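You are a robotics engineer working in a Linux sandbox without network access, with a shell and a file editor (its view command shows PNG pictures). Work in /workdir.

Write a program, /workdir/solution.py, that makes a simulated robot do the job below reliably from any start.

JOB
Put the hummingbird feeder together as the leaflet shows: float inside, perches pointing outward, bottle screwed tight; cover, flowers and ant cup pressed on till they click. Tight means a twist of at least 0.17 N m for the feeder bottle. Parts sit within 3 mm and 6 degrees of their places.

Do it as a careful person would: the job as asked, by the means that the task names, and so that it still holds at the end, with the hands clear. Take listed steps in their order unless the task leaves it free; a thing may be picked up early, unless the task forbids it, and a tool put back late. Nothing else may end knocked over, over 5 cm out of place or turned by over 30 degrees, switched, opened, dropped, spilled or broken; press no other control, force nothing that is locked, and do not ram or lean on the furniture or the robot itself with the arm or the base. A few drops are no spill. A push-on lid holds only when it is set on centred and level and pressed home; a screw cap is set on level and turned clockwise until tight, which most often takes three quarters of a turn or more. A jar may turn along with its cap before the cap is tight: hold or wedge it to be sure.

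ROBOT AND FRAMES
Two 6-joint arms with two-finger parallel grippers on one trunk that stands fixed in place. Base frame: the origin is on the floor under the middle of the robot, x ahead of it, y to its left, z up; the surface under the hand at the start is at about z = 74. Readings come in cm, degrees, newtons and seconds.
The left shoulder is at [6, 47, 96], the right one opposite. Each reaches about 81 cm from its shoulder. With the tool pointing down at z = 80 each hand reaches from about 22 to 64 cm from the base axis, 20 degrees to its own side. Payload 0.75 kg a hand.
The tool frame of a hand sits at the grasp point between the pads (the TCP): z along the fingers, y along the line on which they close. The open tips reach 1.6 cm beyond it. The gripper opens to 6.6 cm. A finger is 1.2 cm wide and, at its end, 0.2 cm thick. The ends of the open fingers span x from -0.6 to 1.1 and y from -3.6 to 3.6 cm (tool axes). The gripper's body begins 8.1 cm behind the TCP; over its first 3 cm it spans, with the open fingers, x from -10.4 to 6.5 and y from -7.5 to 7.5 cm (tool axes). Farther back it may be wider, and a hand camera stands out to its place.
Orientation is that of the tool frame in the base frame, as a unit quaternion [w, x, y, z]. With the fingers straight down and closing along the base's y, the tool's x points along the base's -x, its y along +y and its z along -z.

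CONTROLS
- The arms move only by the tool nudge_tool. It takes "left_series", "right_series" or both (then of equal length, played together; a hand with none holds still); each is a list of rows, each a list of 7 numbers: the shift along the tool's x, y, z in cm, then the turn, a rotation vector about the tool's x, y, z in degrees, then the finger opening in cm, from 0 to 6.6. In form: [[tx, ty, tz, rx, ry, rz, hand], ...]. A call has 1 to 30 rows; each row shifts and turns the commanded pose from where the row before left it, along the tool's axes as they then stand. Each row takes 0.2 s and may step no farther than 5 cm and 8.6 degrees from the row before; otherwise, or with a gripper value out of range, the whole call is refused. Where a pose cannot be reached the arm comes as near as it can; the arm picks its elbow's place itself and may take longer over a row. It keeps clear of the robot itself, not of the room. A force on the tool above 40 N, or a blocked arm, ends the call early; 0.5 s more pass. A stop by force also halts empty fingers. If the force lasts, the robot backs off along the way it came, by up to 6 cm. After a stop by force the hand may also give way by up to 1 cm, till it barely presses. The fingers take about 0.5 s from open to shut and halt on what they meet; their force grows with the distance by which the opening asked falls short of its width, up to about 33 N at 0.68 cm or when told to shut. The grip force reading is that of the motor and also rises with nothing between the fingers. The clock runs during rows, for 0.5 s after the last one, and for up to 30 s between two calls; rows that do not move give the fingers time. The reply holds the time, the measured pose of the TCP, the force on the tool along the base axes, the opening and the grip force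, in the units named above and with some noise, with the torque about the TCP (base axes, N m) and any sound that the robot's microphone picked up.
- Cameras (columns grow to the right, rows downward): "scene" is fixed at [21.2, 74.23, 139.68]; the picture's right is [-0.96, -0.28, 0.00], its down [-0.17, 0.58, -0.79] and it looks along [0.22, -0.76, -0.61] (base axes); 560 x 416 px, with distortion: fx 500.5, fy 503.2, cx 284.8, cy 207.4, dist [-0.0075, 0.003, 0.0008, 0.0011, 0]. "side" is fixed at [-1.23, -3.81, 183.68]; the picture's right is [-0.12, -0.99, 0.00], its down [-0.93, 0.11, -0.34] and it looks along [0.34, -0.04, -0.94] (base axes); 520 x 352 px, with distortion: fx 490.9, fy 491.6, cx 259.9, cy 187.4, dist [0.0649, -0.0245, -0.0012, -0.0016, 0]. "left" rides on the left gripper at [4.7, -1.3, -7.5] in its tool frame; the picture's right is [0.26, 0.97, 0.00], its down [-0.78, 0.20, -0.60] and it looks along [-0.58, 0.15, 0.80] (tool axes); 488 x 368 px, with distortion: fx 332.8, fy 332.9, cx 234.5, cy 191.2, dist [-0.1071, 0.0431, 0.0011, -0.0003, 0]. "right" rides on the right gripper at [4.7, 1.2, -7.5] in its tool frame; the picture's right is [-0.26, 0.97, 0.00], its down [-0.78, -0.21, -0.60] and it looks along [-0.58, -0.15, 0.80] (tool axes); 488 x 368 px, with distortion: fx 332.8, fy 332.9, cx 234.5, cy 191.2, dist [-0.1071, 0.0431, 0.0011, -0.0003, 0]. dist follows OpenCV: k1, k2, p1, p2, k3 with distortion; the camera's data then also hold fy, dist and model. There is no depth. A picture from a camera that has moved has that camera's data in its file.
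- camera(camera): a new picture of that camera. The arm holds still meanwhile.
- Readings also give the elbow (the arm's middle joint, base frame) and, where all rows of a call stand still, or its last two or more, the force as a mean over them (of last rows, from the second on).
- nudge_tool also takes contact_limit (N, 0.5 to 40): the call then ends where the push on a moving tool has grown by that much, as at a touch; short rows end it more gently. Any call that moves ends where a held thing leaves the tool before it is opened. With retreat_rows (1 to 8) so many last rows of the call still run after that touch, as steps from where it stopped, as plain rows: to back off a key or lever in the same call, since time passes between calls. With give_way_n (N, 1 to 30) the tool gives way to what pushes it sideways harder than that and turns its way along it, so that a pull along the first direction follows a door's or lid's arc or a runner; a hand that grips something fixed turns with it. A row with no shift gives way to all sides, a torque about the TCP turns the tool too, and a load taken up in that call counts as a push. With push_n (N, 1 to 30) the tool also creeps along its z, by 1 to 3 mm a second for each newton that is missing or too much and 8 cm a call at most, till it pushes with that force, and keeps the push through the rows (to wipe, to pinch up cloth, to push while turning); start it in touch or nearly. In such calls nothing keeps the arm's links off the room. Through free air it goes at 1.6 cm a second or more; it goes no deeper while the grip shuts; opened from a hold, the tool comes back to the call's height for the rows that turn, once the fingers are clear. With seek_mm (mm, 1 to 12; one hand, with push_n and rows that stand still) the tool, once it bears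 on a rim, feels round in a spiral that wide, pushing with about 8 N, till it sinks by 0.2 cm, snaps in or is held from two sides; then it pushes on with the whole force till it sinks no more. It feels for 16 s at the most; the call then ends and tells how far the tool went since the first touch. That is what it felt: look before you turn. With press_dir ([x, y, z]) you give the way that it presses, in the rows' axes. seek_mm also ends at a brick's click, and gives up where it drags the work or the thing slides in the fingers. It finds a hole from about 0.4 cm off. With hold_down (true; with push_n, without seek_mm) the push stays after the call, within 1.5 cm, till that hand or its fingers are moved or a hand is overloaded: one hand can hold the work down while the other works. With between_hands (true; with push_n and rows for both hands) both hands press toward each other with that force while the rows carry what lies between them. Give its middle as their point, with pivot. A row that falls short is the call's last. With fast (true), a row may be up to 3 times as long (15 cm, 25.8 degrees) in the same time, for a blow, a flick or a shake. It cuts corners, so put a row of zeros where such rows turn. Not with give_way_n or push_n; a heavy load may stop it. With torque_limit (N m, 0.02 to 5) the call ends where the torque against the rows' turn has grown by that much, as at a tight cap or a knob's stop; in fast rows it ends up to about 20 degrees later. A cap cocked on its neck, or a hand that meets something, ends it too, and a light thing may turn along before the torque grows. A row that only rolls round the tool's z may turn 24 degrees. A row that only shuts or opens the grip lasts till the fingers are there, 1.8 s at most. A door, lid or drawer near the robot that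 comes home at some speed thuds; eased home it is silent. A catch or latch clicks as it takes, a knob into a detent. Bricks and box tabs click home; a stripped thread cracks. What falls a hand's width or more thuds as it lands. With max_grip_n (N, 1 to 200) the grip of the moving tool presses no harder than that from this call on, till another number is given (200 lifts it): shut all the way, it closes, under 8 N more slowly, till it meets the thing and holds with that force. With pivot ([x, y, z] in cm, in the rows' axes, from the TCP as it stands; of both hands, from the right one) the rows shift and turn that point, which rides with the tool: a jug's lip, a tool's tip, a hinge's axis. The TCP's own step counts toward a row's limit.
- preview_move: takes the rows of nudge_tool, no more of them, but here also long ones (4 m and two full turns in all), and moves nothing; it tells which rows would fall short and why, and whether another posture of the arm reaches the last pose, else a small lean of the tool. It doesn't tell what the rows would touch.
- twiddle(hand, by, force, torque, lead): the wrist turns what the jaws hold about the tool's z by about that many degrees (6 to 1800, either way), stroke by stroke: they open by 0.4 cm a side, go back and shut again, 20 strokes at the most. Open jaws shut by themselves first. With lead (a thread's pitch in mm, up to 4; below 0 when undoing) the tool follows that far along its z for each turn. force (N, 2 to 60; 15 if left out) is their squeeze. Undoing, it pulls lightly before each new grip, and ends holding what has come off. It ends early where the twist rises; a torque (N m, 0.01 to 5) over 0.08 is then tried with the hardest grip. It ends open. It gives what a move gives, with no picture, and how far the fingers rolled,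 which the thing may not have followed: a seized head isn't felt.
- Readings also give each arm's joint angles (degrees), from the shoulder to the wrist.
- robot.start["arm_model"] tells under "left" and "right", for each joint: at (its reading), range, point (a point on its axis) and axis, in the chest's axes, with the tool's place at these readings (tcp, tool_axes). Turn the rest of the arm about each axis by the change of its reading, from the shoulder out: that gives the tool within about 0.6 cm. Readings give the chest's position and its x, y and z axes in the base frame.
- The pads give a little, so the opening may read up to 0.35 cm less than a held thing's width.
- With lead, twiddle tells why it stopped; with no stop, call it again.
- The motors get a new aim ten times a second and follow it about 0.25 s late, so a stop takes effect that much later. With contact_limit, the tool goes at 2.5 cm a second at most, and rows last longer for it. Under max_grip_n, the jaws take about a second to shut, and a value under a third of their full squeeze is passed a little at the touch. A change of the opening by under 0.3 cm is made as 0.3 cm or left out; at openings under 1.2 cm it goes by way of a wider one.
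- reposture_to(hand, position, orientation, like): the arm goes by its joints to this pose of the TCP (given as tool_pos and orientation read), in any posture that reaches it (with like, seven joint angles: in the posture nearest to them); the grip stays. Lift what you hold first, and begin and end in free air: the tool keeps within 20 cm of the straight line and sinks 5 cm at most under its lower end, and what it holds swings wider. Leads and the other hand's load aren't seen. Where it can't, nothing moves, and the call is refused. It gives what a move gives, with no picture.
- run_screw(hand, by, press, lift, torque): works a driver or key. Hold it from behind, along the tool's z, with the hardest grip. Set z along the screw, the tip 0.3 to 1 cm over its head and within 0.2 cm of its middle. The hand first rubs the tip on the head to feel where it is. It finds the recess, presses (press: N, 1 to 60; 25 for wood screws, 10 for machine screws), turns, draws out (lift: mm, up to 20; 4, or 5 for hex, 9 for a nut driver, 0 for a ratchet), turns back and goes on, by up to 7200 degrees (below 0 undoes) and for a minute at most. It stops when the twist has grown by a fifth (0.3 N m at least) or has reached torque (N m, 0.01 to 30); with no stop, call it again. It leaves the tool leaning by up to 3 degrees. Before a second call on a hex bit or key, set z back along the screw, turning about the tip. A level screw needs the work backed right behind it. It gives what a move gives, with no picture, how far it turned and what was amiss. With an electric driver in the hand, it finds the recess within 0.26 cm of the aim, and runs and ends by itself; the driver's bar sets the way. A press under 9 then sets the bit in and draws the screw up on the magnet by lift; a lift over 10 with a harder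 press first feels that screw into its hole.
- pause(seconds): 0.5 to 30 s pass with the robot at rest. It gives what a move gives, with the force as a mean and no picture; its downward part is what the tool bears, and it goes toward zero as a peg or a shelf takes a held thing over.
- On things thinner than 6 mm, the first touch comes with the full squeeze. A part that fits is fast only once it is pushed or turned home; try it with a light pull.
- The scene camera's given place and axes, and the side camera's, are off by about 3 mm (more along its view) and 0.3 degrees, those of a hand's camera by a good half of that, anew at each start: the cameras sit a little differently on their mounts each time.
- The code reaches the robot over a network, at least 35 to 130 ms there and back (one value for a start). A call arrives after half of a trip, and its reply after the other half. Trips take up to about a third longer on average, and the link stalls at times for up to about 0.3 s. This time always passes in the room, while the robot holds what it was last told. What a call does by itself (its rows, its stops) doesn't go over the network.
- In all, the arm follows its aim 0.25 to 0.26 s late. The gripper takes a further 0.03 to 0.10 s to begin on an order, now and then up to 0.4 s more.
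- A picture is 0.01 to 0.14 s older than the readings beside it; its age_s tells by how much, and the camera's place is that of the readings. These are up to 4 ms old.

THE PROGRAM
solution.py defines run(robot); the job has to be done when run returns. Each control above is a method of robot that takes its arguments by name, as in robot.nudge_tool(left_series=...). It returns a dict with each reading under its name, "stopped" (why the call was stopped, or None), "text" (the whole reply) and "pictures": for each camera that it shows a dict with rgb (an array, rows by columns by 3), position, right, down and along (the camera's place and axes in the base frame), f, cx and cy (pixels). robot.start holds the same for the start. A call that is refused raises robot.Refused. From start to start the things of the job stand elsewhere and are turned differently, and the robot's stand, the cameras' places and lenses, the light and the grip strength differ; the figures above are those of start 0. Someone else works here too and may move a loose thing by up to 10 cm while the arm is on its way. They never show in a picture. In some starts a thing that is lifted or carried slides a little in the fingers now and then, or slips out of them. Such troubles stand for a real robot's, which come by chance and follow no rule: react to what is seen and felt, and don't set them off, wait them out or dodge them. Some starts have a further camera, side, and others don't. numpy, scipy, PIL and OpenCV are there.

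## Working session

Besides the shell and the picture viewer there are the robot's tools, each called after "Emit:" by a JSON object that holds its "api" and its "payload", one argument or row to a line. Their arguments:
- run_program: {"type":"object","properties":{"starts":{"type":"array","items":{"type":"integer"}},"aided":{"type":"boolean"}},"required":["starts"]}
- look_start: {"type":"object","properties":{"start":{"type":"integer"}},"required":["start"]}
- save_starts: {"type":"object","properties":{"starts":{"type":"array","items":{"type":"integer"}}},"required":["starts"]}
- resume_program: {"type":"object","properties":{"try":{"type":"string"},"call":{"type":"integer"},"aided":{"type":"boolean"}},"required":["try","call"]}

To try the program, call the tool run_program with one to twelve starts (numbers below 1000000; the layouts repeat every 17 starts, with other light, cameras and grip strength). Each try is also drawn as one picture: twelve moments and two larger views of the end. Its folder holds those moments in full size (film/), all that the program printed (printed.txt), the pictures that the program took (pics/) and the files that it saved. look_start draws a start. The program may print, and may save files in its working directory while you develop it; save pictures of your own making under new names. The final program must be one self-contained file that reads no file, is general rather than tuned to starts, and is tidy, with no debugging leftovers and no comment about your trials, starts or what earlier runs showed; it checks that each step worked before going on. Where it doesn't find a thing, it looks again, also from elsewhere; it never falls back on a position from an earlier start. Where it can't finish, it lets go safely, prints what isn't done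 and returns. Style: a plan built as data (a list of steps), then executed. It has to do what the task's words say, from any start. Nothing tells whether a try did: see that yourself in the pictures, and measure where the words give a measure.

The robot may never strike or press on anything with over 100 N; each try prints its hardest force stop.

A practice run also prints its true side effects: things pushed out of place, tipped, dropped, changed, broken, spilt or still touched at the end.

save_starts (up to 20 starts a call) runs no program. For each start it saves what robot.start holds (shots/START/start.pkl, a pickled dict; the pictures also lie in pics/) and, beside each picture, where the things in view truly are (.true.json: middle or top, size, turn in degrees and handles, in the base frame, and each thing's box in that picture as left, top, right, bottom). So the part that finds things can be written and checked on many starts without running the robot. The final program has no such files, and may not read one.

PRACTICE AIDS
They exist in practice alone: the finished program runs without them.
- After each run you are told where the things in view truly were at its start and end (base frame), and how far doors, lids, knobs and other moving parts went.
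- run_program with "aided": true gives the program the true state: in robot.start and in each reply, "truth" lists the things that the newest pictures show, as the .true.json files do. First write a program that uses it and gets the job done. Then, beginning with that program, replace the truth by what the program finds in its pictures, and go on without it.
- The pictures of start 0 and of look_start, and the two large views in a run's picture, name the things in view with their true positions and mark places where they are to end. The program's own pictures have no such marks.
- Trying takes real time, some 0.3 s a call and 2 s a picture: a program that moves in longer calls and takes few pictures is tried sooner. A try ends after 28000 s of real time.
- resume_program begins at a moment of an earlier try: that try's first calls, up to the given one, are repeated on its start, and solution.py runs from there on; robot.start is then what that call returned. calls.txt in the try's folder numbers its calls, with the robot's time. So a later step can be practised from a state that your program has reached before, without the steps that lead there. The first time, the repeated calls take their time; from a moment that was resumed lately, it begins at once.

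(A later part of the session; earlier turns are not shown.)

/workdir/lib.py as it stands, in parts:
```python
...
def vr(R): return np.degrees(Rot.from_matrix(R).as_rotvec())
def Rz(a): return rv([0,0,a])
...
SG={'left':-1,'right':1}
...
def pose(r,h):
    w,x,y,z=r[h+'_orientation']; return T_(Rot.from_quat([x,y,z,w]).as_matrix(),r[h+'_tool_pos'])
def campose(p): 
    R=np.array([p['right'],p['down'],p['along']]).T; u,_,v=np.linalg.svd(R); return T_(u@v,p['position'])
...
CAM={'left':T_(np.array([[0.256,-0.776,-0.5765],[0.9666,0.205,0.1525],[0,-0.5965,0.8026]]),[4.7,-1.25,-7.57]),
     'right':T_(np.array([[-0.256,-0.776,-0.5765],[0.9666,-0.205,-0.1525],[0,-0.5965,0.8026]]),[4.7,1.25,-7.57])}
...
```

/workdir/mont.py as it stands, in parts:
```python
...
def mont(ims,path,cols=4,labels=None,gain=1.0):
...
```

```bash
cd /workdir; cat lib.py; cat vis.py; cat geo.py
```

```text
import numpy as np, pickle, time, cv2
from scipy.spatial.transform import Rotation as Rot
def rv(v): return Rot.from_rotvec(np.radians(v)).as_matrix()
def vr(R): return np.degrees(Rot.from_matrix(R).as_rotvec())
def Rz(a): return rv([0,0,a])
def Ry(a): return rv([0,a,0])
def Rx(a): return rv([a,0,0])
def T_(R,p):
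    T=np.eye(4); T[:3,:3]=R; T[:3,3]=p; return T
DOWN=np.diag([-1.,1,-1])
SG={'left':-1,'right':1}
def fk(h,q):
    s=SG[h]; q=np.asarray(q,float)
    R=Rz(s*q[0])@Ry(q[1]); p=np.array([6,-47*s,96.])+R@[6,0,30]
    R=R@Ry(q[3]); p=p+R@[0,0,30]
    R=R@Rz(s*q[4])@Ry(q[5])@Rz(s*q[6]); return T_(R,p+R@[0,0,20])
def ik(h,T):
    s=SG[h]; w=T[:3,3]-20*T[:3,2]-[6,-47*s,96]
    psi=np.degrees(np.arctan2(w[1],w[0])); r=np.hypot(w[0],w[1]); d=np.linalg.norm(w); a=np.hypot(6,30)
    if d>a+30: return None
    q2=np.degrees(np.arctan2(r,w[2])-np.arccos((a*a+d*d-900)/(2*a*d))-np.arctan2(6,30))
    q4=180-np.degrees(np.arccos((a*a+900-d*d)/(60*a)))+np.degrees(np.arctan2(6,30))
    M=(Rz(psi)@Ry(q2+q4)).T@T[:3,:3]
    e=Rot.from_matrix(M).as_euler('ZYZ',degrees=True)
    return np.array([s*psi,q2,0,q4,s*e[0],e[1],s*e[2]])
def pose(r,h):
    w,x,y,z=r[h+'_orientation']; return T_(Rot.from_quat([x,y,z,w]).as_matrix(),r[h+'_tool_pos'])
def campose(p): 
    R=np.array([p['right'],p['down'],p['along']]).T; u,_,v=np.linalg.svd(R); return T_(u@v,p['position'])
class Bot:
    def __init__(s,robot):
        s.r=robot; s.last=robot.start; s.log=[]
        s.cmd={h:pose(s.last,h) for h in SG}; s.gap={h:min(6.6,s.last[h+'_finger_gap']) for h in SG}
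    def rec(s,kind,r,**k):
        s.log.append(dict(kind=kind,r={a:b for a,b in r.items() if a!='text'},cmd={h:s.cmd[h].copy() for h in SG},**k))
    def rows(s,h,T,step=3.5,ang=8,gap=None):
        A=s.cmd[h]; g=s.gap[h] if gap is None else gap
        v=vr(A[:3,:3].T@T[:3,:3]); d=T[:3,3]-A[:3,3]
        n=max(1,int(np.ceil(max(np.linalg.norm(d)/step,np.linalg.norm(v)/ang))))
        return [list((A[:3,:3]@rv(v*i/n)).T@d/n)+list(v/n)+[g] for i in range(n)]
    def play(s,h,rows,**k):
        for i in range(0,len(rows),30):
            part=[[float(x) for x in r] for r in rows[i:i+30]]
            r=s.r.nudge_tool(**{h+'_series':part},**k); s.last=r
            for w in part: s.cmd[h]=s.cmd[h]@T_(rv(w[3:6]),w[:3]); s.gap[h]=w[6]
            if r['stopped']:
                print('STOP',r['stopped']); s.cmd[h]=pose(r,h); s.rec('nudge',r,h=h,rows=part,k=k); return r
            s.rec('nudge',r,h=h,rows=part,k=k)
        return r
    def go(s,h,T,step=3.5,ang=8,gap=None,**k): return s.play(h,s.rows(h,T,step,ang,gap),**k)
    def pic(s,c,tag=''):
        r=s.r.camera(camera=c); s.rec('pic',r,cam=c,tag=tag,read={a:b for a,b in s.last.items() if a not in('text','pictures','truth')}); return r['pictures'][c]
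    def save(s): pickle.dump(s.log,open('log.pkl','wb'))
def tool(p,yaw=0,pitch=0,roll=0): return T_(Rz(yaw)@Ry(pitch)@Rx(roll)@DOWN,p)
CAM={'left':T_(np.array([[0.256,-0.776,-0.5765],[0.9666,0.205,0.1525],[0,-0.5965,0.8026]]),[4.7,-1.25,-7.57]),
     'right':T_(np.array([[-0.256,-0.776,-0.5765],[0.9666,-0.205,-0.1525],[0,-0.5965,0.8026]]),[4.7,1.25,-7.57])}
GP=np.array([[x,y,1.6] for x in(-.6,1.1) for y in(-3.6,3.6)]+[[x,y,z] for x in(-10.4,6.5) for y in(-7.5,7.5) for z in(-8.1,-11.1)]+[[-14,y,z] for y in(-3,3) for z in(-9,-18)])
def qok(q): return q is not None and -100<q[1]<68 and 22<q[3]<170 and abs(q[4])<165 and 12<q[5]<122 and abs(q[6])<168
def jgo(b,h,T,gap=None,step=4,ang=8):
    q0=ik(h,b.cmd[h]); q1=ik(h,T); g=b.gap[h] if gap is None else gap
    for n in range(1,200):
        Ts=[fk(h,q0+(q1-q0)*i/n) for i in range(n+1)]; Ts[0]=b.cmd[h]
        D=[np.linalg.inv(a)@c for a,c in zip(Ts,Ts[1:])]
        rows=[list(d[:3,3])+list(vr(d[:3,:3]))+[g] for d in D]
        if all(np.linalg.norm(r[:3])<step and np.linalg.norm(r[3:6])<ang for r in rows) and np.abs(q1-q0).max()/n<12: break
    return b.play(h,rows)
def repost(b,h,T):
    x,y,z,w=Rot.from_matrix(T[:3,:3]).as_quat()
    r=b.r.reposture_to(hand=h,position=[float(v) for v in T[:3,3]],orientation=[float(v) for v in(w,x,y,z)],like=[float(v) for v in ik(h,T)])
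    b.last=r; b.cmd[h]=T.copy(); b.rec('repost',r,h=h); return r
def row(A,B,g):
    d=np.linalg.inv(A)@B; return list(d[:3,3])+list(vr(d[:3,:3]))+[g]
import numpy as np, cv2
from lib import *
def ring(r,z,n=40,c=(0,0)):
    a=np.arange(n)*2*np.pi/n
    return np.c_[c[0]+r*np.cos(a),c[1]+r*np.sin(a),np.full(n,z)]
def lathe(*rz,n=40,c=(0,0)): return np.vstack([ring(r,z,n,c) for r,z in rz])
def box(x0,x1,y0,y1,z0,z1): return np.array([[x,y,z] for x in(x0,x1) for y in (y0,y1) for z in (z0,z1)],float)
def square(x,y,h,z): return np.array([[x-h,y-h,z],[x+h,y-h,z],[x+h,y+h,z],[x-h,y+h,z]],float)
def app(T,P): return P@T[:3,:3].T+T[:3,3]
def proj(p,X):
    z=np.maximum(X[:,2],0.5); x=X[:,0]/z; y=X[:,1]/z; r2=np.minimum(x*x+y*y,1.5); k1,k2,p1,p2,_=p['dist']
    d=1+k1*r2+k2*r2*r2
    return np.c_[p['f']*(x*d+2*p1*x*y+p2*(r2+2*x*x))+p['cx'],p['fy']*(y*d+p1*(r2+2*y*y)+2*p2*x*y)+p['cy']]
def chans(p):
    if 'ch' in p: return p['ch']
    I=cv2.GaussianBlur(p['rgb'].astype(np.float32),(0,0),0.7)
    s=I.sum(2); m=(s>150)&(s<600)&((I.max(2)-I.min(2))<0.22*I.max(2))
    g=np.median(I[m]/s[m][:,None]*3,axis=0); I=I/g
    R,G,B=I[...,0],I[...,1],I[...,2]; V=I.max(2)+12
    ch={'red':R-G*0.6-B*0.4,'green':G-(R+B)/2,'yellow':(R+G)/2-B,'lum':I.mean(2),'tan':R-B}
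    ch['pink']=ch['red']
    gate={'red':((R-G)/V>0.3)&((G-B)/V<0.15),'green':((G-R)/V>0.15)&((G-B)/V>0.08),'yellow':((G-B)/V>0.36)&(R>G)&(G>0.55*R),
      'tan':((R-B)/V>0.2)&((G-B)/V>0.1)&(R>G)&((G-B)/V<0.42),'pink':((R-G)/V>0.08)&((G-B)/V<0.06)}
    p['ch']=(ch,{k:v.astype(np.float32) for k,v in gate.items()}); p['I']=I; return p['ch']
def inside(H,q,m=0):
    e=np.roll(H,-1,0)-H; n=np.c_[e[:,1],-e[:,0]]; n/=np.linalg.norm(n,axis=1)[:,None]+1e-9
    return (q@n.T-(H*n).sum(1)).max(1)<m
def outline(solids,T,p,step=3):
    """returns (solid idx, i, j, t), normals"""
    hulls=[];out=[]
    for k,V in enumerate(solids):
        X=app(T,V); u=(X[:,:2]/np.maximum(X[:,2:],.5)*p['f']).astype(np.float32)
        h=cv2.convexHull(u,returnPoints=False).ravel(); H=u[h].astype(float); hulls.append(H)
        L=np.linalg.norm(np.roll(H,-1,0)-H,axis=1); c=np.r_[0,np.cumsum(L)]
        s=np.arange(step/2,c[-1],step); e=np.searchsorted(c,s,'right')-1
        out.append(np.c_[np.full(len(s),k),h[e],np.roll(h,-1)[e],(s-c[e])/L[e]])
    res=[]
    for k,o in enumerate(out):
        X=app(T,pts(solids,o)); u=X[:,:2]/np.maximum(X[:,2:],.5)*p['f']; keep=np.ones(len(o),bool)
        for j,H in enumerate(hulls):
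            if j!=k and len(H)>2: keep&=~inside(H,u,1.5 if j<k else -0.01)
        res.append(o[keep])
    return np.vstack(res)
def pts(solids,o,dt=0):
    off=np.r_[0,np.cumsum([len(s) for s in solids])]; V=np.vstack(solids); b=off[o[:,0].astype(int)]
    t=o[:,3:4]+dt; return V[b+o[:,1].astype(int)]*(1-t)+V[b+o[:,2].astype(int)]*t
def normals(solids,o,T,p):
    u=proj(p,app(T,pts(solids,o))); d=proj(p,app(T,pts(solids,o,0.05)))-u; n=np.c_[d[:,1],-d[:,0]]
    return u,n/(np.linalg.norm(n,axis=1)[:,None]+1e-12)
def samp(A,u): return cv2.remap(A,u[...,0].astype(np.float32),u[...,1].astype(np.float32),cv2.INTER_LINEAR,borderMode=cv2.BORDER_REPLICATE)
def search(p,kind,u,n,R):
    ch,gate=chans(p); s=np.arange(-R-3,R+3.01,0.5); U=u[:,None]+n[:,None]*s[None,:,None]
    A=samp(ch['lum' if kind in('dark','white') else kind],U)
    g=(A[:,4:-8]-A[:,8:-4])
    if kind=='dark': g=-g; g=g*(A[:,2:-10]<0.6*A[:,10:-2])
    elif kind!='white':
        G=samp(gate[kind],U); g=g*np.maximum(G[:,2:-10],G[:,4:-8])*(1-np.minimum(G[:,10:-2],G[:,12:]))
    sc=g*np.exp(-0.5*(s[6:-6]/R)**2); k=np.clip(sc.argmax(1),1,g.shape[1]-2); i=np.arange(len(u))
    g0=np.abs(A[:,5:-7]-A[:,7:-5]); a,b,c=g0[i,k-1],g0[i,k],g0[i,k+1]
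    d=s[6:-6][k]+0.5*np.clip(0.5*(a-c)/np.minimum(a-2*b+c,-1e-6),-1.5,1.5)
    h,w=p['rgb'].shape[:2]; v=u+n*d[:,None]
    ok=(g[i,k]>3)&(v[:,0]>3)&(v[:,0]<w-4)&(v[:,1]>3)&(v[:,1]<h-4)
    if kind not in('dark',) and 'fm' in p: ok&=samp(p['fm'],v[:,None])[:,0]<0.01
    return v,ok
def draw(p,groups,T,k=2,crop=True):
    im=cv2.resize((255*(p['rgb']/255.)**0.7).astype(np.uint8),None,fx=k,fy=k,interpolation=cv2.INTER_CUBIC); al=[]
    for kind,S in groups:
        u,n=normals(S,outline(S,T,p,2),T,p); al.append(u)
        for x,y in (u+0.5)*k-0.5:
            if 0<=y<im.shape[0]-1 and 0<=x<im.shape[1]-1: im[int(round(y)),int(round(x))]=(0,255,255)
    if crop:
        u=np.vstack(al); a=np.maximum((u.min(0)-8)*k,0).astype(int); b=((u.max(0)+8)*k).astype(int); im=im[a[1]:b[1],a[0]:b[0]]
    return im
from vis import *; from mont import *
from scipy.optimize import least_squares
def m_base(g):
    S=[lathe((g['r0'],0),(g['r'],g['h']),n=64)]+[box(5.5,g['L'],-g['w'],g['w'],g['l0'],g['l1'])@Rz(a).T for a in(0,90,180,270)]
    return [('red',S),('dark',[square(g['s'],0,g['sh'],g['l1'])@Rz(a).T for a in(0,90,180,270)])]
def m_cover(g):
    S=[lathe((g['r'],g['z0']),(g['r'],g['z1']),n=64),lathe((g['rn'],0.5),(g['rn'],3.0))]
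    return [('red',S),('dark',[ring(g['hr'],g['z1'],24,(g['hR'],0))@Rz(a).T for a in(0,90,180,270)]+[ring(g['ri'],3.0)])]
def m_perch(g):
    h=g['h']; p=g['p']; X=np.array([[0,0,1],[0,1,0],[-1,0,0.]]); Y=np.array([[1,0,0],[0,0,1],[0,-1,0.]])
    return [('green',[box(-g['hx'],g['hx'],-h,h,-g['hz'],g['hz']),box(-p,p,-p,p,-g['pl'],0),lathe((g['r'],0),(g['r'],g['L']),n=12)@X.T+[0,0,g['zr']],lathe((g['r'],-g['T']),(g['r'],g['T']),n=12)@Y.T+[g['L'],0,g['zr']]])]
def m_cup(g): return [('red',[lathe((g['r0'],0),(g['r'],g['h']))])]
def m_float(g): return [('white',[lathe((g['r'],g['z']),(g['r'],g['z']+.01)),lathe((g['rt'],1.79),(g['rt'],1.8))]),('dark',[ring(g['ri'],1.8,24)])]
def m_flower(g):
    return [('yellow',[lathe((g['rb'],g['z1']),(g['rb'],2.4),n=24),lathe((g['rs']-.05,0),(g['rs'],.1),(g['rs'],1.2),n=16)]+[lathe((g['pr'],g['z2']),(g['pr'],2.5),n=20,c=(g['pR'],0))@Rz(72*k).T for k in range(5)])]
def bundle(model,g,free,P,T0,sig=(1.5,6),iters=(14,10,6,4,3,2,2),gs=0.3):
    """per-view object pose in camera; returns g, poses"""
    g=dict(g); Ts=[t.copy() for t in T0]; g0=dict(g)
    def upd(T,x): return T_(rv(x[3:])@T[:3,:3],T[:3,3]+x[:3])
    for it,R in enumerate(iters):
        M=model(g); obs=[]; fr=free if it>=2 else []
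        for p,T in zip(P,Ts):
            o=[]
            for kind,S in M:
                oo=outline(S,T,p,2); u,n=normals(S,oo,T,p); v,ok=search(p,kind,u,n,R); o.append((oo[ok],v[ok],n[ok]))
            obs.append(o)
        def res(x):
            gg=dict(g); gg.update({k:g[k]+x[i] for i,k in enumerate(fr)}); M=model(gg); r=[np.array([(gg[k]-g0[k])/gs for k in fr])]
            for j,(p,T,o) in enumerate(zip(P,Ts,obs)):
                TT=upd(T,x[len(fr)+6*j:len(fr)+6*j+6])
                r.append(np.r_[(TT[:3,3]-T0[j][:3,3])/sig[0],vr(TT[:3,:3]@T0[j][:3,:3].T)/sig[1]])
                for (kind,S),(oo,v,n) in zip(M,o): r.append(((proj(p,app(TT,pts(S,oo)))-v)*n).sum(1))
            return np.concatenate(r)
        s=least_squares(res,np.zeros(len(fr)+6*len(P)),loss='cauchy',f_scale=max(R/4,.5),max_nfev=8)
        g.update({k:g[k]+s.x[i] for i,k in enumerate(fr)}); Ts=[upd(T,s.x[len(fr)+6*j:len(fr)+6*j+6]) for j,T in enumerate(Ts)]
    print('n',len(s.fun),'med',np.median(np.abs(s.fun)).round(3),{k:round(float(v),3) for k,v in g.items()})
    return g,Ts
def centre(p,model,g,T,kind):
    m=chans(p)[1][kind]; n,l,st,c=cv2.connectedComponentsWithStats(m.astype(np.uint8))
    S=model(g)[0][1]; u,_=normals(S,outline(S,T,p),T,p); uc=u.mean(0)
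    k=min([k for k in range(1,n) if st[k,4]>300],key=lambda k:np.linalg.norm(c[k]-uc)); d=(c[k]-uc)/p['f']
    return T_(rv(np.degrees([-d[1],d[0],0])),[0,0,0])@T
def m_bottle(g):
    return [('pink',[lathe((g['rs'],g['z0']),(g['r']-.25,g['z1']-.5),(g['r'],g['z1']),(g['r'],g['z2']),(g['r']-.2,g['z2']+.4),(g['rd'],g['zd']),n=40)]),
      ('red',[lathe((g['rd'],g['zd']),(g['rd'],g['zd']+.2)),lathe((g['rp'],12),(g['rp'],12.6),(g['rp']-.1,12.7),n=20)])]
```

```bash
cd /workdir; cat cal1.py cal2.py g3.py mont.py; cat solution.py; ls runs start0/pics; cat shots/0/pics/000_scene.true.json | head -60
```

```text
from geo import *
import sys,io,contextlib
np.set_printoptions(precision=2,suppress=True,linewidth=200)
run=sys.argv[1]
L=pickle.load(open(f'runs/{run}/log.pkl','rb'))
GB=dict(r0=5.98,r=5.98,h=2.6,L=8.4,w=.89,l0=0.0,l1=1.8,s=7.5,sh=.445); GC=dict(r=6.2,z0=.65,z1=1.07,rn=1.8,hr=.414,hR=4.3,ri=1.405)
out=[]; ims=[]; prev=None
for e in L:
    if e['kind']=='nudge':
        ex=[(k,v) for k,v in e['r'].items() if 'reach' in k]
        if ex: print(ex)
        last=e
    if e['kind']!='pic' or e['tag'] not in('base','cover'): continue
    p=dict(e['r']['pictures'][e['cam']]); h=e['cam']; t=[t for t in e['r']['truth'] if t['name']=='feeder '+e['tag']]
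    if not t: continue
    t=t[0]; W=T_(Rz(t['yaw']),t['centre'][:2]+[74]); model,g=(m_base,GB) if e['tag']=='base' else (m_cover,GC)
    T0=centre(p,model,g,np.linalg.inv(campose(p))@W,'red')
    with contextlib.redirect_stdout(io.StringIO()): g,Ts=bundle(model,g,[],[p],[T0],iters=(20,14,10,6,4,3,2,2))
    T=Ts[0]; q=[]
    for kind,S in model(g):
        u,n=normals(S,outline(S,T,p,2),T,p); v,ok=search(p,kind,u,n,2); q.append((ok&(np.linalg.norm(u-v,axis=1)<.8)).mean())
    C=W@np.linalg.inv(T); C0=campose(p); Tt=C@np.linalg.inv(CAM[h]); Tr=C0@np.linalg.inv(CAM[h])
    qs=np.array(e['read'][h+'_joint angles']); qt=ik(h,Tt); qr=ik(h,Tr)
    # direction of last joint motion
    r=last['rows'][-1]; qc=ik(h,e['cmd'][h]); qp=ik(h,e['cmd'][h]@np.linalg.inv(T_(rv(r[3:6]),r[:3])))
    out.append(dict(h=h,tag=e['tag'],TcO=T,C0=C0,W=W,q=qr,qual=q,dq=qc-qp,qc=qc))
    I=[0,1,3,4,5,6]
    print(h[0],e['tag'][0],np.round(q,1),'q',qr[I].round(0),'true-read',(qt-qr)[I].round(1) if qt is not None else None,'read-cmd',(qr-qc)[I].round(1),''.join('+' if x>0 else '-' for x in (qc-qp)[I]))
pickle.dump(out,open(f'cal_{run}.pkl','wb'))
from lib import *
import sys
from scipy.optimize import least_squares
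np.set_printoptions(precision=2,suppress=True,linewidth=200)
D=pickle.load(open(f'cal_{sys.argv[1]}.pkl','rb'))
I=[0,1,3,4,5,6]
def frames(h,q):
    s=SG[h]; out=[]; p=np.array([6,-47*s,96.]); R=Rz(s*q[0]); out.append((p,s*R[:,2]))
    R=R@Ry(q[1]); out.append((p,R[:,1])); p=p+R@[6,0,30]; R=R@Ry(q[3]); out.append((p,R[:,1])); p=p+R@[0,0,30]
    out.append((p,s*R[:,2])); R=R@Rz(s*q[4]); out.append((p,R[:,1])); R=R@Ry(q[5]); out.append((p,s*R[:,2])); R=R@Rz(s*q[6])
    return out,T_(R,p+R@[0,0,20])
def torque(h,q):
    F,T=frames(h,q); w=F[3][0]
    ms=[(1,0.8,F[1][0]*.4+F[2][0]*.6),(2,0.7,(F[2][0]+w)/2),(5,0.9,w+T[:3,:3]@[-1,0,8])]
    return np.array([sum(np.dot(a,np.cross((c-p)/100,[0,0,-9.8*m])) for j,m,c in ms if j>=i) for i,(p,a) in enumerate(F)])
for h in SG:
  E=[d for d in D if d['h']==h and min(d['qual'])>0.6]
  for d in E: d['tau']=torque(h,d['q'])
  for opts in ([],['mount'],['mount','sag'],['mount','sag','back'],['mount','sag','backg'],['mount','sag','lag'],['mount','sag','gain'],['mount','sag','len'],['mount','sag','back','backg','gain','len']):
    n=6+12+6*len(opts)
    def res(x):
        o={k:x[18+6*i:24+6*i] for i,k in enumerate(opts)}; r=[]
        for d in E:
            dq=x[:6].copy()
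            if 'sag' in o: dq+=o['sag']*d['tau']
            if 'back' in o: dq+=o['back']*np.sign(d['dq'][I])
            if 'backg' in o: dq+=o['backg']*np.tanh(d['tau']/.1)
            if 'lag' in o: dq+=o['lag']*(d['q']-d['qc'])[I]
            if 'gain' in o: dq+=o['gain']*np.sin(np.radians(d['q'][I]-[60,30,80,0,70,0]))
            q=d['q'].copy(); q[I]+=dq; T=fk(h,q)
            if 'len' in o:
                F,_=frames(h,q); l=o['len']; T[:3,3]+=l[0]*(F[2][0]-F[1][0])/30+l[1]*(F[3][0]-F[2][0])/30+l[2]*F[1][1]+l[3]*F[4][1]
            C=T@CAM[h]
            if 'mount' in o: C=C@T_(rv(o['mount'][3:]),o['mount'][:3])
            w=x[6:12] if d['tag']=='base' else x[12:18]
            P=np.linalg.inv(C)@d['W']@T_(rv(w[3:]),w[:3])
            r.append(np.r_[(P[:3,3]-d['TcO'][:3,3])/.03,vr(P[:3,:3]@d['TcO'][:3,:3].T)/.15])
        pr=np.r_[x[6:18]/np.tile([.03,.03,.03,.1,.1,.3],2),x[18:]/2]
        return np.r_[np.concatenate(r),pr]
    s=least_squares(res,np.zeros(n),loss='soft_l1'); r=s.fun[:6*len(E)].reshape(-1,6)*[.03,.03,.03,.15,.15,.15]
    print(h,opts,'rms',np.sqrt((r**2).mean(0)).round(3).tolist(),'off',s.x[:6]); 
    if len(opts)>1: print('      ',{k:s.x[18+6*i:24+6*i].round(2).tolist() for i,k in enumerate(opts) if i>0 or len(opts)==2})
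from geo import *
PP=pics('004_start13'); OFF={'right':[-1.64,-.21,0,.12,3.52,1.22,-2.92],'left':[.3,-.57,0,.46,-1.92,.9,1.37]}
def wire(im,p,V,k,col):
    u=proj(p,app(np.linalg.inv(campose(p)),V)); H=cv2.convexHull(((u+.5)*k-.5).astype(np.int32)); cv2.polylines(im,[H],True,col,1); return u
B=[box(-3.5,1.5,-7.5,7.5,-10.8,-8.1),box(3.8,6.5,-2.5,2.5,-10,-6.5),box(-13.5,-6.5,-2.4,2.4,-16,-9),box(-3,3,-3,3,-23,-11),box(-.3,.8,-3.4,3.4,1.5,1.6)]
ims=[]
for p in PP:
    if p['tag']=='hand':
        k=3; im=cv2.resize((255*(p['rgb']/255.)**.5).astype(np.uint8),None,fx=k,fy=k,interpolation=cv2.INTER_CUBIC)
        h='right' if len(ims)<2 else 'left'; T=fk(h,ik(h,pose(p['read'],h))+OFF[h])
        u=np.vstack([wire(im,p,app(T,V),k,(0,255,255)) for V in B]); c=(u.mean(0)*k).astype(int); ims.append(im[max(c[1]-190,0):c[1]+190,max(c[0]-190,0):c[0]+190])
mont(ims,'view/a.png',4)
ims=[]
for s,c,L in ((0,'scene',(71.9,-6)),(6,'scene',(66.9,-1)),(13,'side',(61.9,4))):
    p=pickle.load(open(f'shots/{s}/start.pkl','rb'))['pictures'][c]; im=(255*(p['rgb']/255.)**.5).astype(np.uint8)
    wire(im,p,box(-15,16,-58,58,83.3,83.3),1,(0,255,255)); x=L[0]-9.65
    wire(im,p,np.array([[x,L[1]+y,74.2] for y in(-21,21)]+[[x+15,L[1]+y,100.3] for y in(-21,21)]),1,(255,0,255))
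    wire(im,p,np.array([[x+21,L[1]+y,z] for y in(-60,60) for z in (74,100)]),1,(0,255,0)); ims.append(im)
mont(ims,'view/b.png',3)
import numpy as np, cv2, pickle
def pics(run):
    L=pickle.load(open(f'/workdir/runs/{run}/log.pkl','rb'))
    return [dict(e['r']['pictures'][e['cam']],tag=e['tag'],cam=e['cam'],read=e['read'],truth=e['r'].get('truth')) for e in L if e['kind']=='pic']
def mont(ims,path,cols=4,labels=None,gain=1.0):
    h=max(i.shape[0] for i in ims); w=max(i.shape[1] for i in ims); rows=(len(ims)+cols-1)//cols
    M=np.zeros((rows*h,cols*w,3),np.uint8)
    for k,i in enumerate(ims):
        i=np.ascontiguousarray(np.clip(255*(i/255.)**(1/gain),0,255).astype(np.uint8))
        if i.ndim==2: i=np.dstack([i]*3)
        if labels: cv2.putText(i,str(labels[k]),(3,14),0,0.5,(0,255,255),1)
        M[k//cols*h:k//cols*h+i.shape[0],k%cols*w:k%cols*w+i.shape[1]]=i
    cv2.imwrite(path,M[:,:,::-1])
import sys; sys.path.insert(0,'/workdir')
from lib import *
def run(robot):
    b=Bot(robot)
    for h in ('right','left'):
        s=SG[h]
        for T in (tool([30,-38*s,92]),tool([34,-6*s,92],40*s),tool([45,-52*s,94],0,-20)):
            t=b.last['clock']; r=repost(b,h,T); print(h,r['clock']-t,[k for k in r if k not in robot.start])
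            q0=ik(h,T); w=np.array([.5,1,0,1,1,1,1])
            for k in [1,2,3,4,5,6,7,6,5,4,3,2,1,0,-1,-2,-3,-4,-5,-4,-3,-2,-1,0,1,2,3]:
                b.play(h,[row(b.cmd[h],fk(h,q0+w*0.35*k),6.6)]); b.log[-1]['k']=k
            for i in range(2): b.last=robot.pause(seconds=2); b.rec('pause',b.last,h=h)
        repost(b,h,tool([28,-55*s,100]))
    b.save()
runs:
002_start0
003_start0
004_start13
004_start2
005_start13
005_start2
005_start8

start0/pics:
000_left.json
000_left.png
000_right.json
000_right.png
000_scene.json
000_scene.png
000_side.json
000_side.png
{"time_s": 0.0, "things": [{"name": "feeder base", "centre": [45.8, -6.9, 75.3], "size": [16.8, 16.8, 2.6], "yaw": -83.0, "tilt": 0, "foot_top_z": [74.0, 76.6], "box": [243, 177, 323, 232]}, {"name": "feeder float", "centre": [41.9, 9.2, 74.9], "size": [4.2, 4.0, 1.8], "yaw": 128.0, "tilt": 0, "foot_top_z": [74.0, 75.8], "box": [266, 251, 288, 268]}, {"name": "feeder perch", "centre": [31.2, -39.0, 74.5], "size": [4.2, 3.0, 3.1], "yaw": -101.0, "tilt": 38, "foot_top_z": [72.0, 77.1], "box": [369, 133, 382, 146]}, {"name": "feeder perch", "centre": [37.9, -20.2, 74.5], "size": [4.2, 3.0, 3.1], "yaw": 6.0, "tilt": 38, "foot_top_z": [72.0, 77.1], "box": [321, 166, 341, 181]}, {"name": "feeder perch", "centre": [50.9, -55.8, 74.5], "size": [4.2, 3.0, 3.1], "yaw": -142.0, "tilt": 38, "foot_top_z": [72.0, 77.1], "box": [306, 94, 323, 106]}, {"name": "feeder perch", "centre": [32.6, -3.4, 74.5], "size": [4.2, 3.0, 3.1], "yaw": 55.0, "tilt": 38, "foot_top_z": [72.0, 77.1], "box": [326, 213, 349, 236]}, {"name": "feeder cover", "centre": [41.9, 23.2, 75.5], "size": [12.4, 12.4, 3.0], "yaw": 104.0, "tilt": 0, "foot_top_z": [74.0, 77.0], "box": [215, 285, 290, 346]}, {"name": "feeder flower", "centre": [48.9, 35.3, 75.2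], "size": [2.4, 2.5, 2.5], "yaw": 138.0, "tilt": 0, "foot_top_z": [74.0, 76.5], "box": [173, 350, 189, 368]}, {"name": "feeder flower", "centre": [59.0, 25.7, 75.2], "size": [2.4, 2.5, 2.5], "yaw": 126.0, "tilt": 0, "foot_top_z": [74.0, 76.5], "box": [143, 290, 159, 306]}, {"name": "feeder flower", "centre": [30.3, 4.8, 75.2], "size": [2.4, 2.5, 2.5], "yaw": 102.0, "tilt": 0, "foot_top_z": [74.0, 76.5], "box": [337, 243, 351, 259]}, {"name": "feeder flower", "centre": [33.2, 12.2, 75.2], "size": [2.4, 2.5, 2.5], "yaw": -74.0, "tilt": 0, "foot_top_z": [74.0, 76.5], "box": [313, 267, 327, 283]}, {"name": "feeder bottle", "centre": [54.4, -22.3, 80.3], "size": [5.2, 5.2, 12.7], "yaw": -103.0, "tilt": 0, "foot_top_z": [74.0, 86.7], "box": [254, 114, 277, 160]}, {"name": "ant cup", "centre": [56.1, -32.6, 75.9], "size": [4.6, 4.6, 3.8], "yaw": 24.0, "tilt": 0, "foot_top_z": [74.0, 77.8], "box": [263, 127, 282, 146]}, {"name": "perch block", "centre": [38.5, -33.0, 74.9], "size": [20.0, 7.0, 1.8], "yaw": -90.0, "tilt": 0, "foot_top_z": [74.0, 75.8], "box": [317, 123, 361, 174]}, {"name": "bottle block", "centre": [54.4, -22.3, 74.9], "size": [7.0, 7.0, 1.8], "yaw": -103.0, "tilt": 0, "foot_top_z": [74.0, 75.8], "box": [245, 146, 286, 174]}, {"name": "flower block", "centre": [53.5, 19.0, 74.8], "size": [16.0, 4.0, 1.6], "yaw": -90.0, "tilt": 0, "foot_top_z": [74.0, 75.6], "box": [167, 247, 226, 322]}]}
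```

View /workdir/start0/pics/000_scene.png

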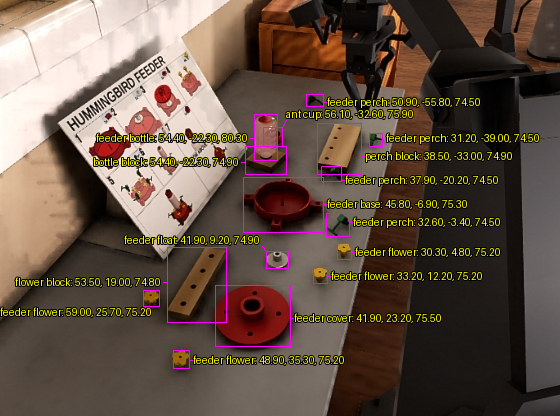

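View /workdir/start0/pics/000_right.png

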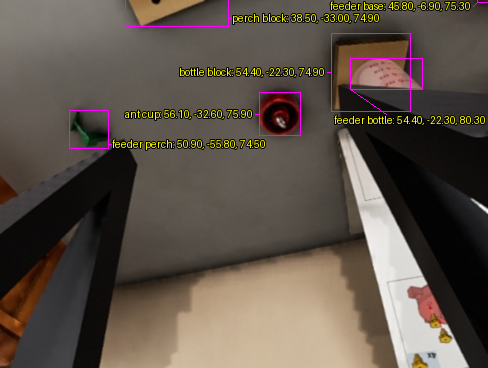

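```bash
cd /workdir; cat > t1.py <<'E'
from lib import *
import json,glob
np.set_printoptions(precision=3,suppress=True,linewidth=200)
ims=[]
for s in range(17):
    r=pickle.load(open(f'shots/{s}/start.pkl','rb'))
    if s<5:
      for h in SG:
        p=r['pictures'][h]; C=np.linalg.inv(pose(r,h))@campose(p)
        print(s,h,p['rgb'].shape,p['f'],p['fy'],p['cx'],p['cy'],p['dist'],C[:3,3],vr(CAM[h][:3,:3].T@C[:3,:3]),p['position'],p['along'])
    th={}
    for f in glob.glob(f'shots/{s}/pics/*.true.json'):
        for t in json.load(open(f))['things']: th[(t['name'],tuple(t['centre']))]=t
    k=2.4; im=np.full((int(75*k),int(135*k),3),235,np.uint8); P=lambda x,y:(int((67-y)*k),int((85-x)*k))
    for sg in (1,-1):
        for R in (52,60): cv2.circle(im,P(6,47*sg),int(R*k),(200,200,200),1)
    for t in th.values():
        x,y,_=t['centre']; n=t['name']
        if 'block' in n:
            V=np.array([[a*t['size'][0]/2,b*t['size'][1]/2,0] for a,b in((1,1),(1,-1),(-1,-1),(-1,1))])@Rz(t['yaw']).T+[x,y,0]
            cv2.fillPoly(im,[np.array([P(*v[:2]) for v in V])],(100,170,210))
            if 'flower' in n: cv2.line(im,P(x+8.75,y-46),P(x+8.75,y-4),(0,0,0),2); cv2.line(im,P(x-28.2,-67),P(x-28.2,67),(0,0,0),1)
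    for t in th.values():
        x,y,_=t['centre']; n=t['name']
        for key,rr,c in (('base',8.4,(0,0,200)),('cover',6.2,(0,0,120)),('float',2.1,(120,120,120)),('perch',2.3,(0,130,0)),('flower',1.3,(0,200,230)),('bottle',4,(200,100,255)),('cup',2.3,(255,0,0))):
            if key in n and 'block' not in n: cv2.circle(im,P(x,y),int(rr*k),c,-1)
    cv2.putText(im,str(s),(3,14),0,.5,(0,0,0)); im[:,-1]=0; im[-1]=0; ims.append(im[...,::-1])
from mont import mont
mont(ims,'view/a.png',4)
E
python t1.py
```

```text
0 left (368, 488, 3) 332.8 332.9 234.5 191.2 [-0.107  0.043  0.001 -0.     0.   ] [ 4.715 -1.253 -7.579] [0.    0.061 0.015] [ 23.74   3.55 114.75] [ 0.574  0.163 -0.803]
0 right (368, 488, 3) 332.8 332.9 234.5 191.2 [-0.107  0.043  0.001 -0.     0.   ] [ 4.734  1.244 -7.607] [-0.029  0.06   0.022] [ 38.35 -31.49 110.84] [ 0.566 -0.152 -0.81 ]
1 left (368, 488, 3) 332.8 332.9 234.5 191.2 [-0.107  0.043  0.001 -0.     0.   ] [ 4.733 -1.194 -7.535] [ 0.011 -0.021 -0.076] [ 30.31  21.63 112.22] [ 0.569  0.159 -0.807]
1 right (368, 488, 3) 332.8 332.9 234.5 191.2 [-0.107  0.043  0.001 -0.     0.   ] [ 4.718  1.312 -7.635] [-0.099 -0.099  0.03 ] [ 23.01  -6.71 113.38] [ 0.574 -0.159 -0.803]
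2 left (368, 488, 3) 332.8 332.9 234.5 191.2 [-0.107  0.043  0.001 -0.     0.   ] [ 4.701 -1.233 -7.566] [ 0.019 -0.018  0.132] [ 31.87  18.96 108.59] [ 0.569  0.158 -0.807]
2 right (368, 488, 3) 332.8 332.9 234.5 191.2 [-0.107  0.043  0.001 -0.     0.   ] [ 4.688  1.276 -7.619] [ 0.056 -0.101  0.158] [ 34.24 -13.6  102.8 ] [ 0.568 -0.16  -0.807]
3 left (368, 488, 3) 332.8 332.9 234.5 191.2 [-0.107  0.043  0.001 -0.     0.   ] [ 4.74  -1.295 -7.512] [-0.019 -0.087 -0.056] [ 31.    31.28 114.46] [ 0.568  0.156 -0.808]
3 right (368, 488, 3) 332.8 332.9 234.5 191.2 [-0.107  0.043  0.001 -0.     0.   ] [ 4.728  1.252 -7.61 ] [-0.023 -0.118  0.018] [ 24.09   0.45 102.7 ] [ 0.573 -0.163 -0.804]
4 left (368, 488, 3) 332.8 332.9 234.5 191.2 [-0.107  0.043  0.001 -0.     0.   ] [ 4.705 -1.247 -7.573] [-0.038 -0.124 -0.072] [ 23.65   4.37 112.6 ] [ 0.572  0.161 -0.804]
4 right (368, 488, 3) 332.8 332.9 234.5 191.2 [-0.107  0.043  0.001 -0.     0.   ] [ 4.681  1.248 -7.594] [-0.065 -0.198 -0.06 ] [ 30.53 -21.2  109.54] [ 0.569 -0.16  -0.806]
```

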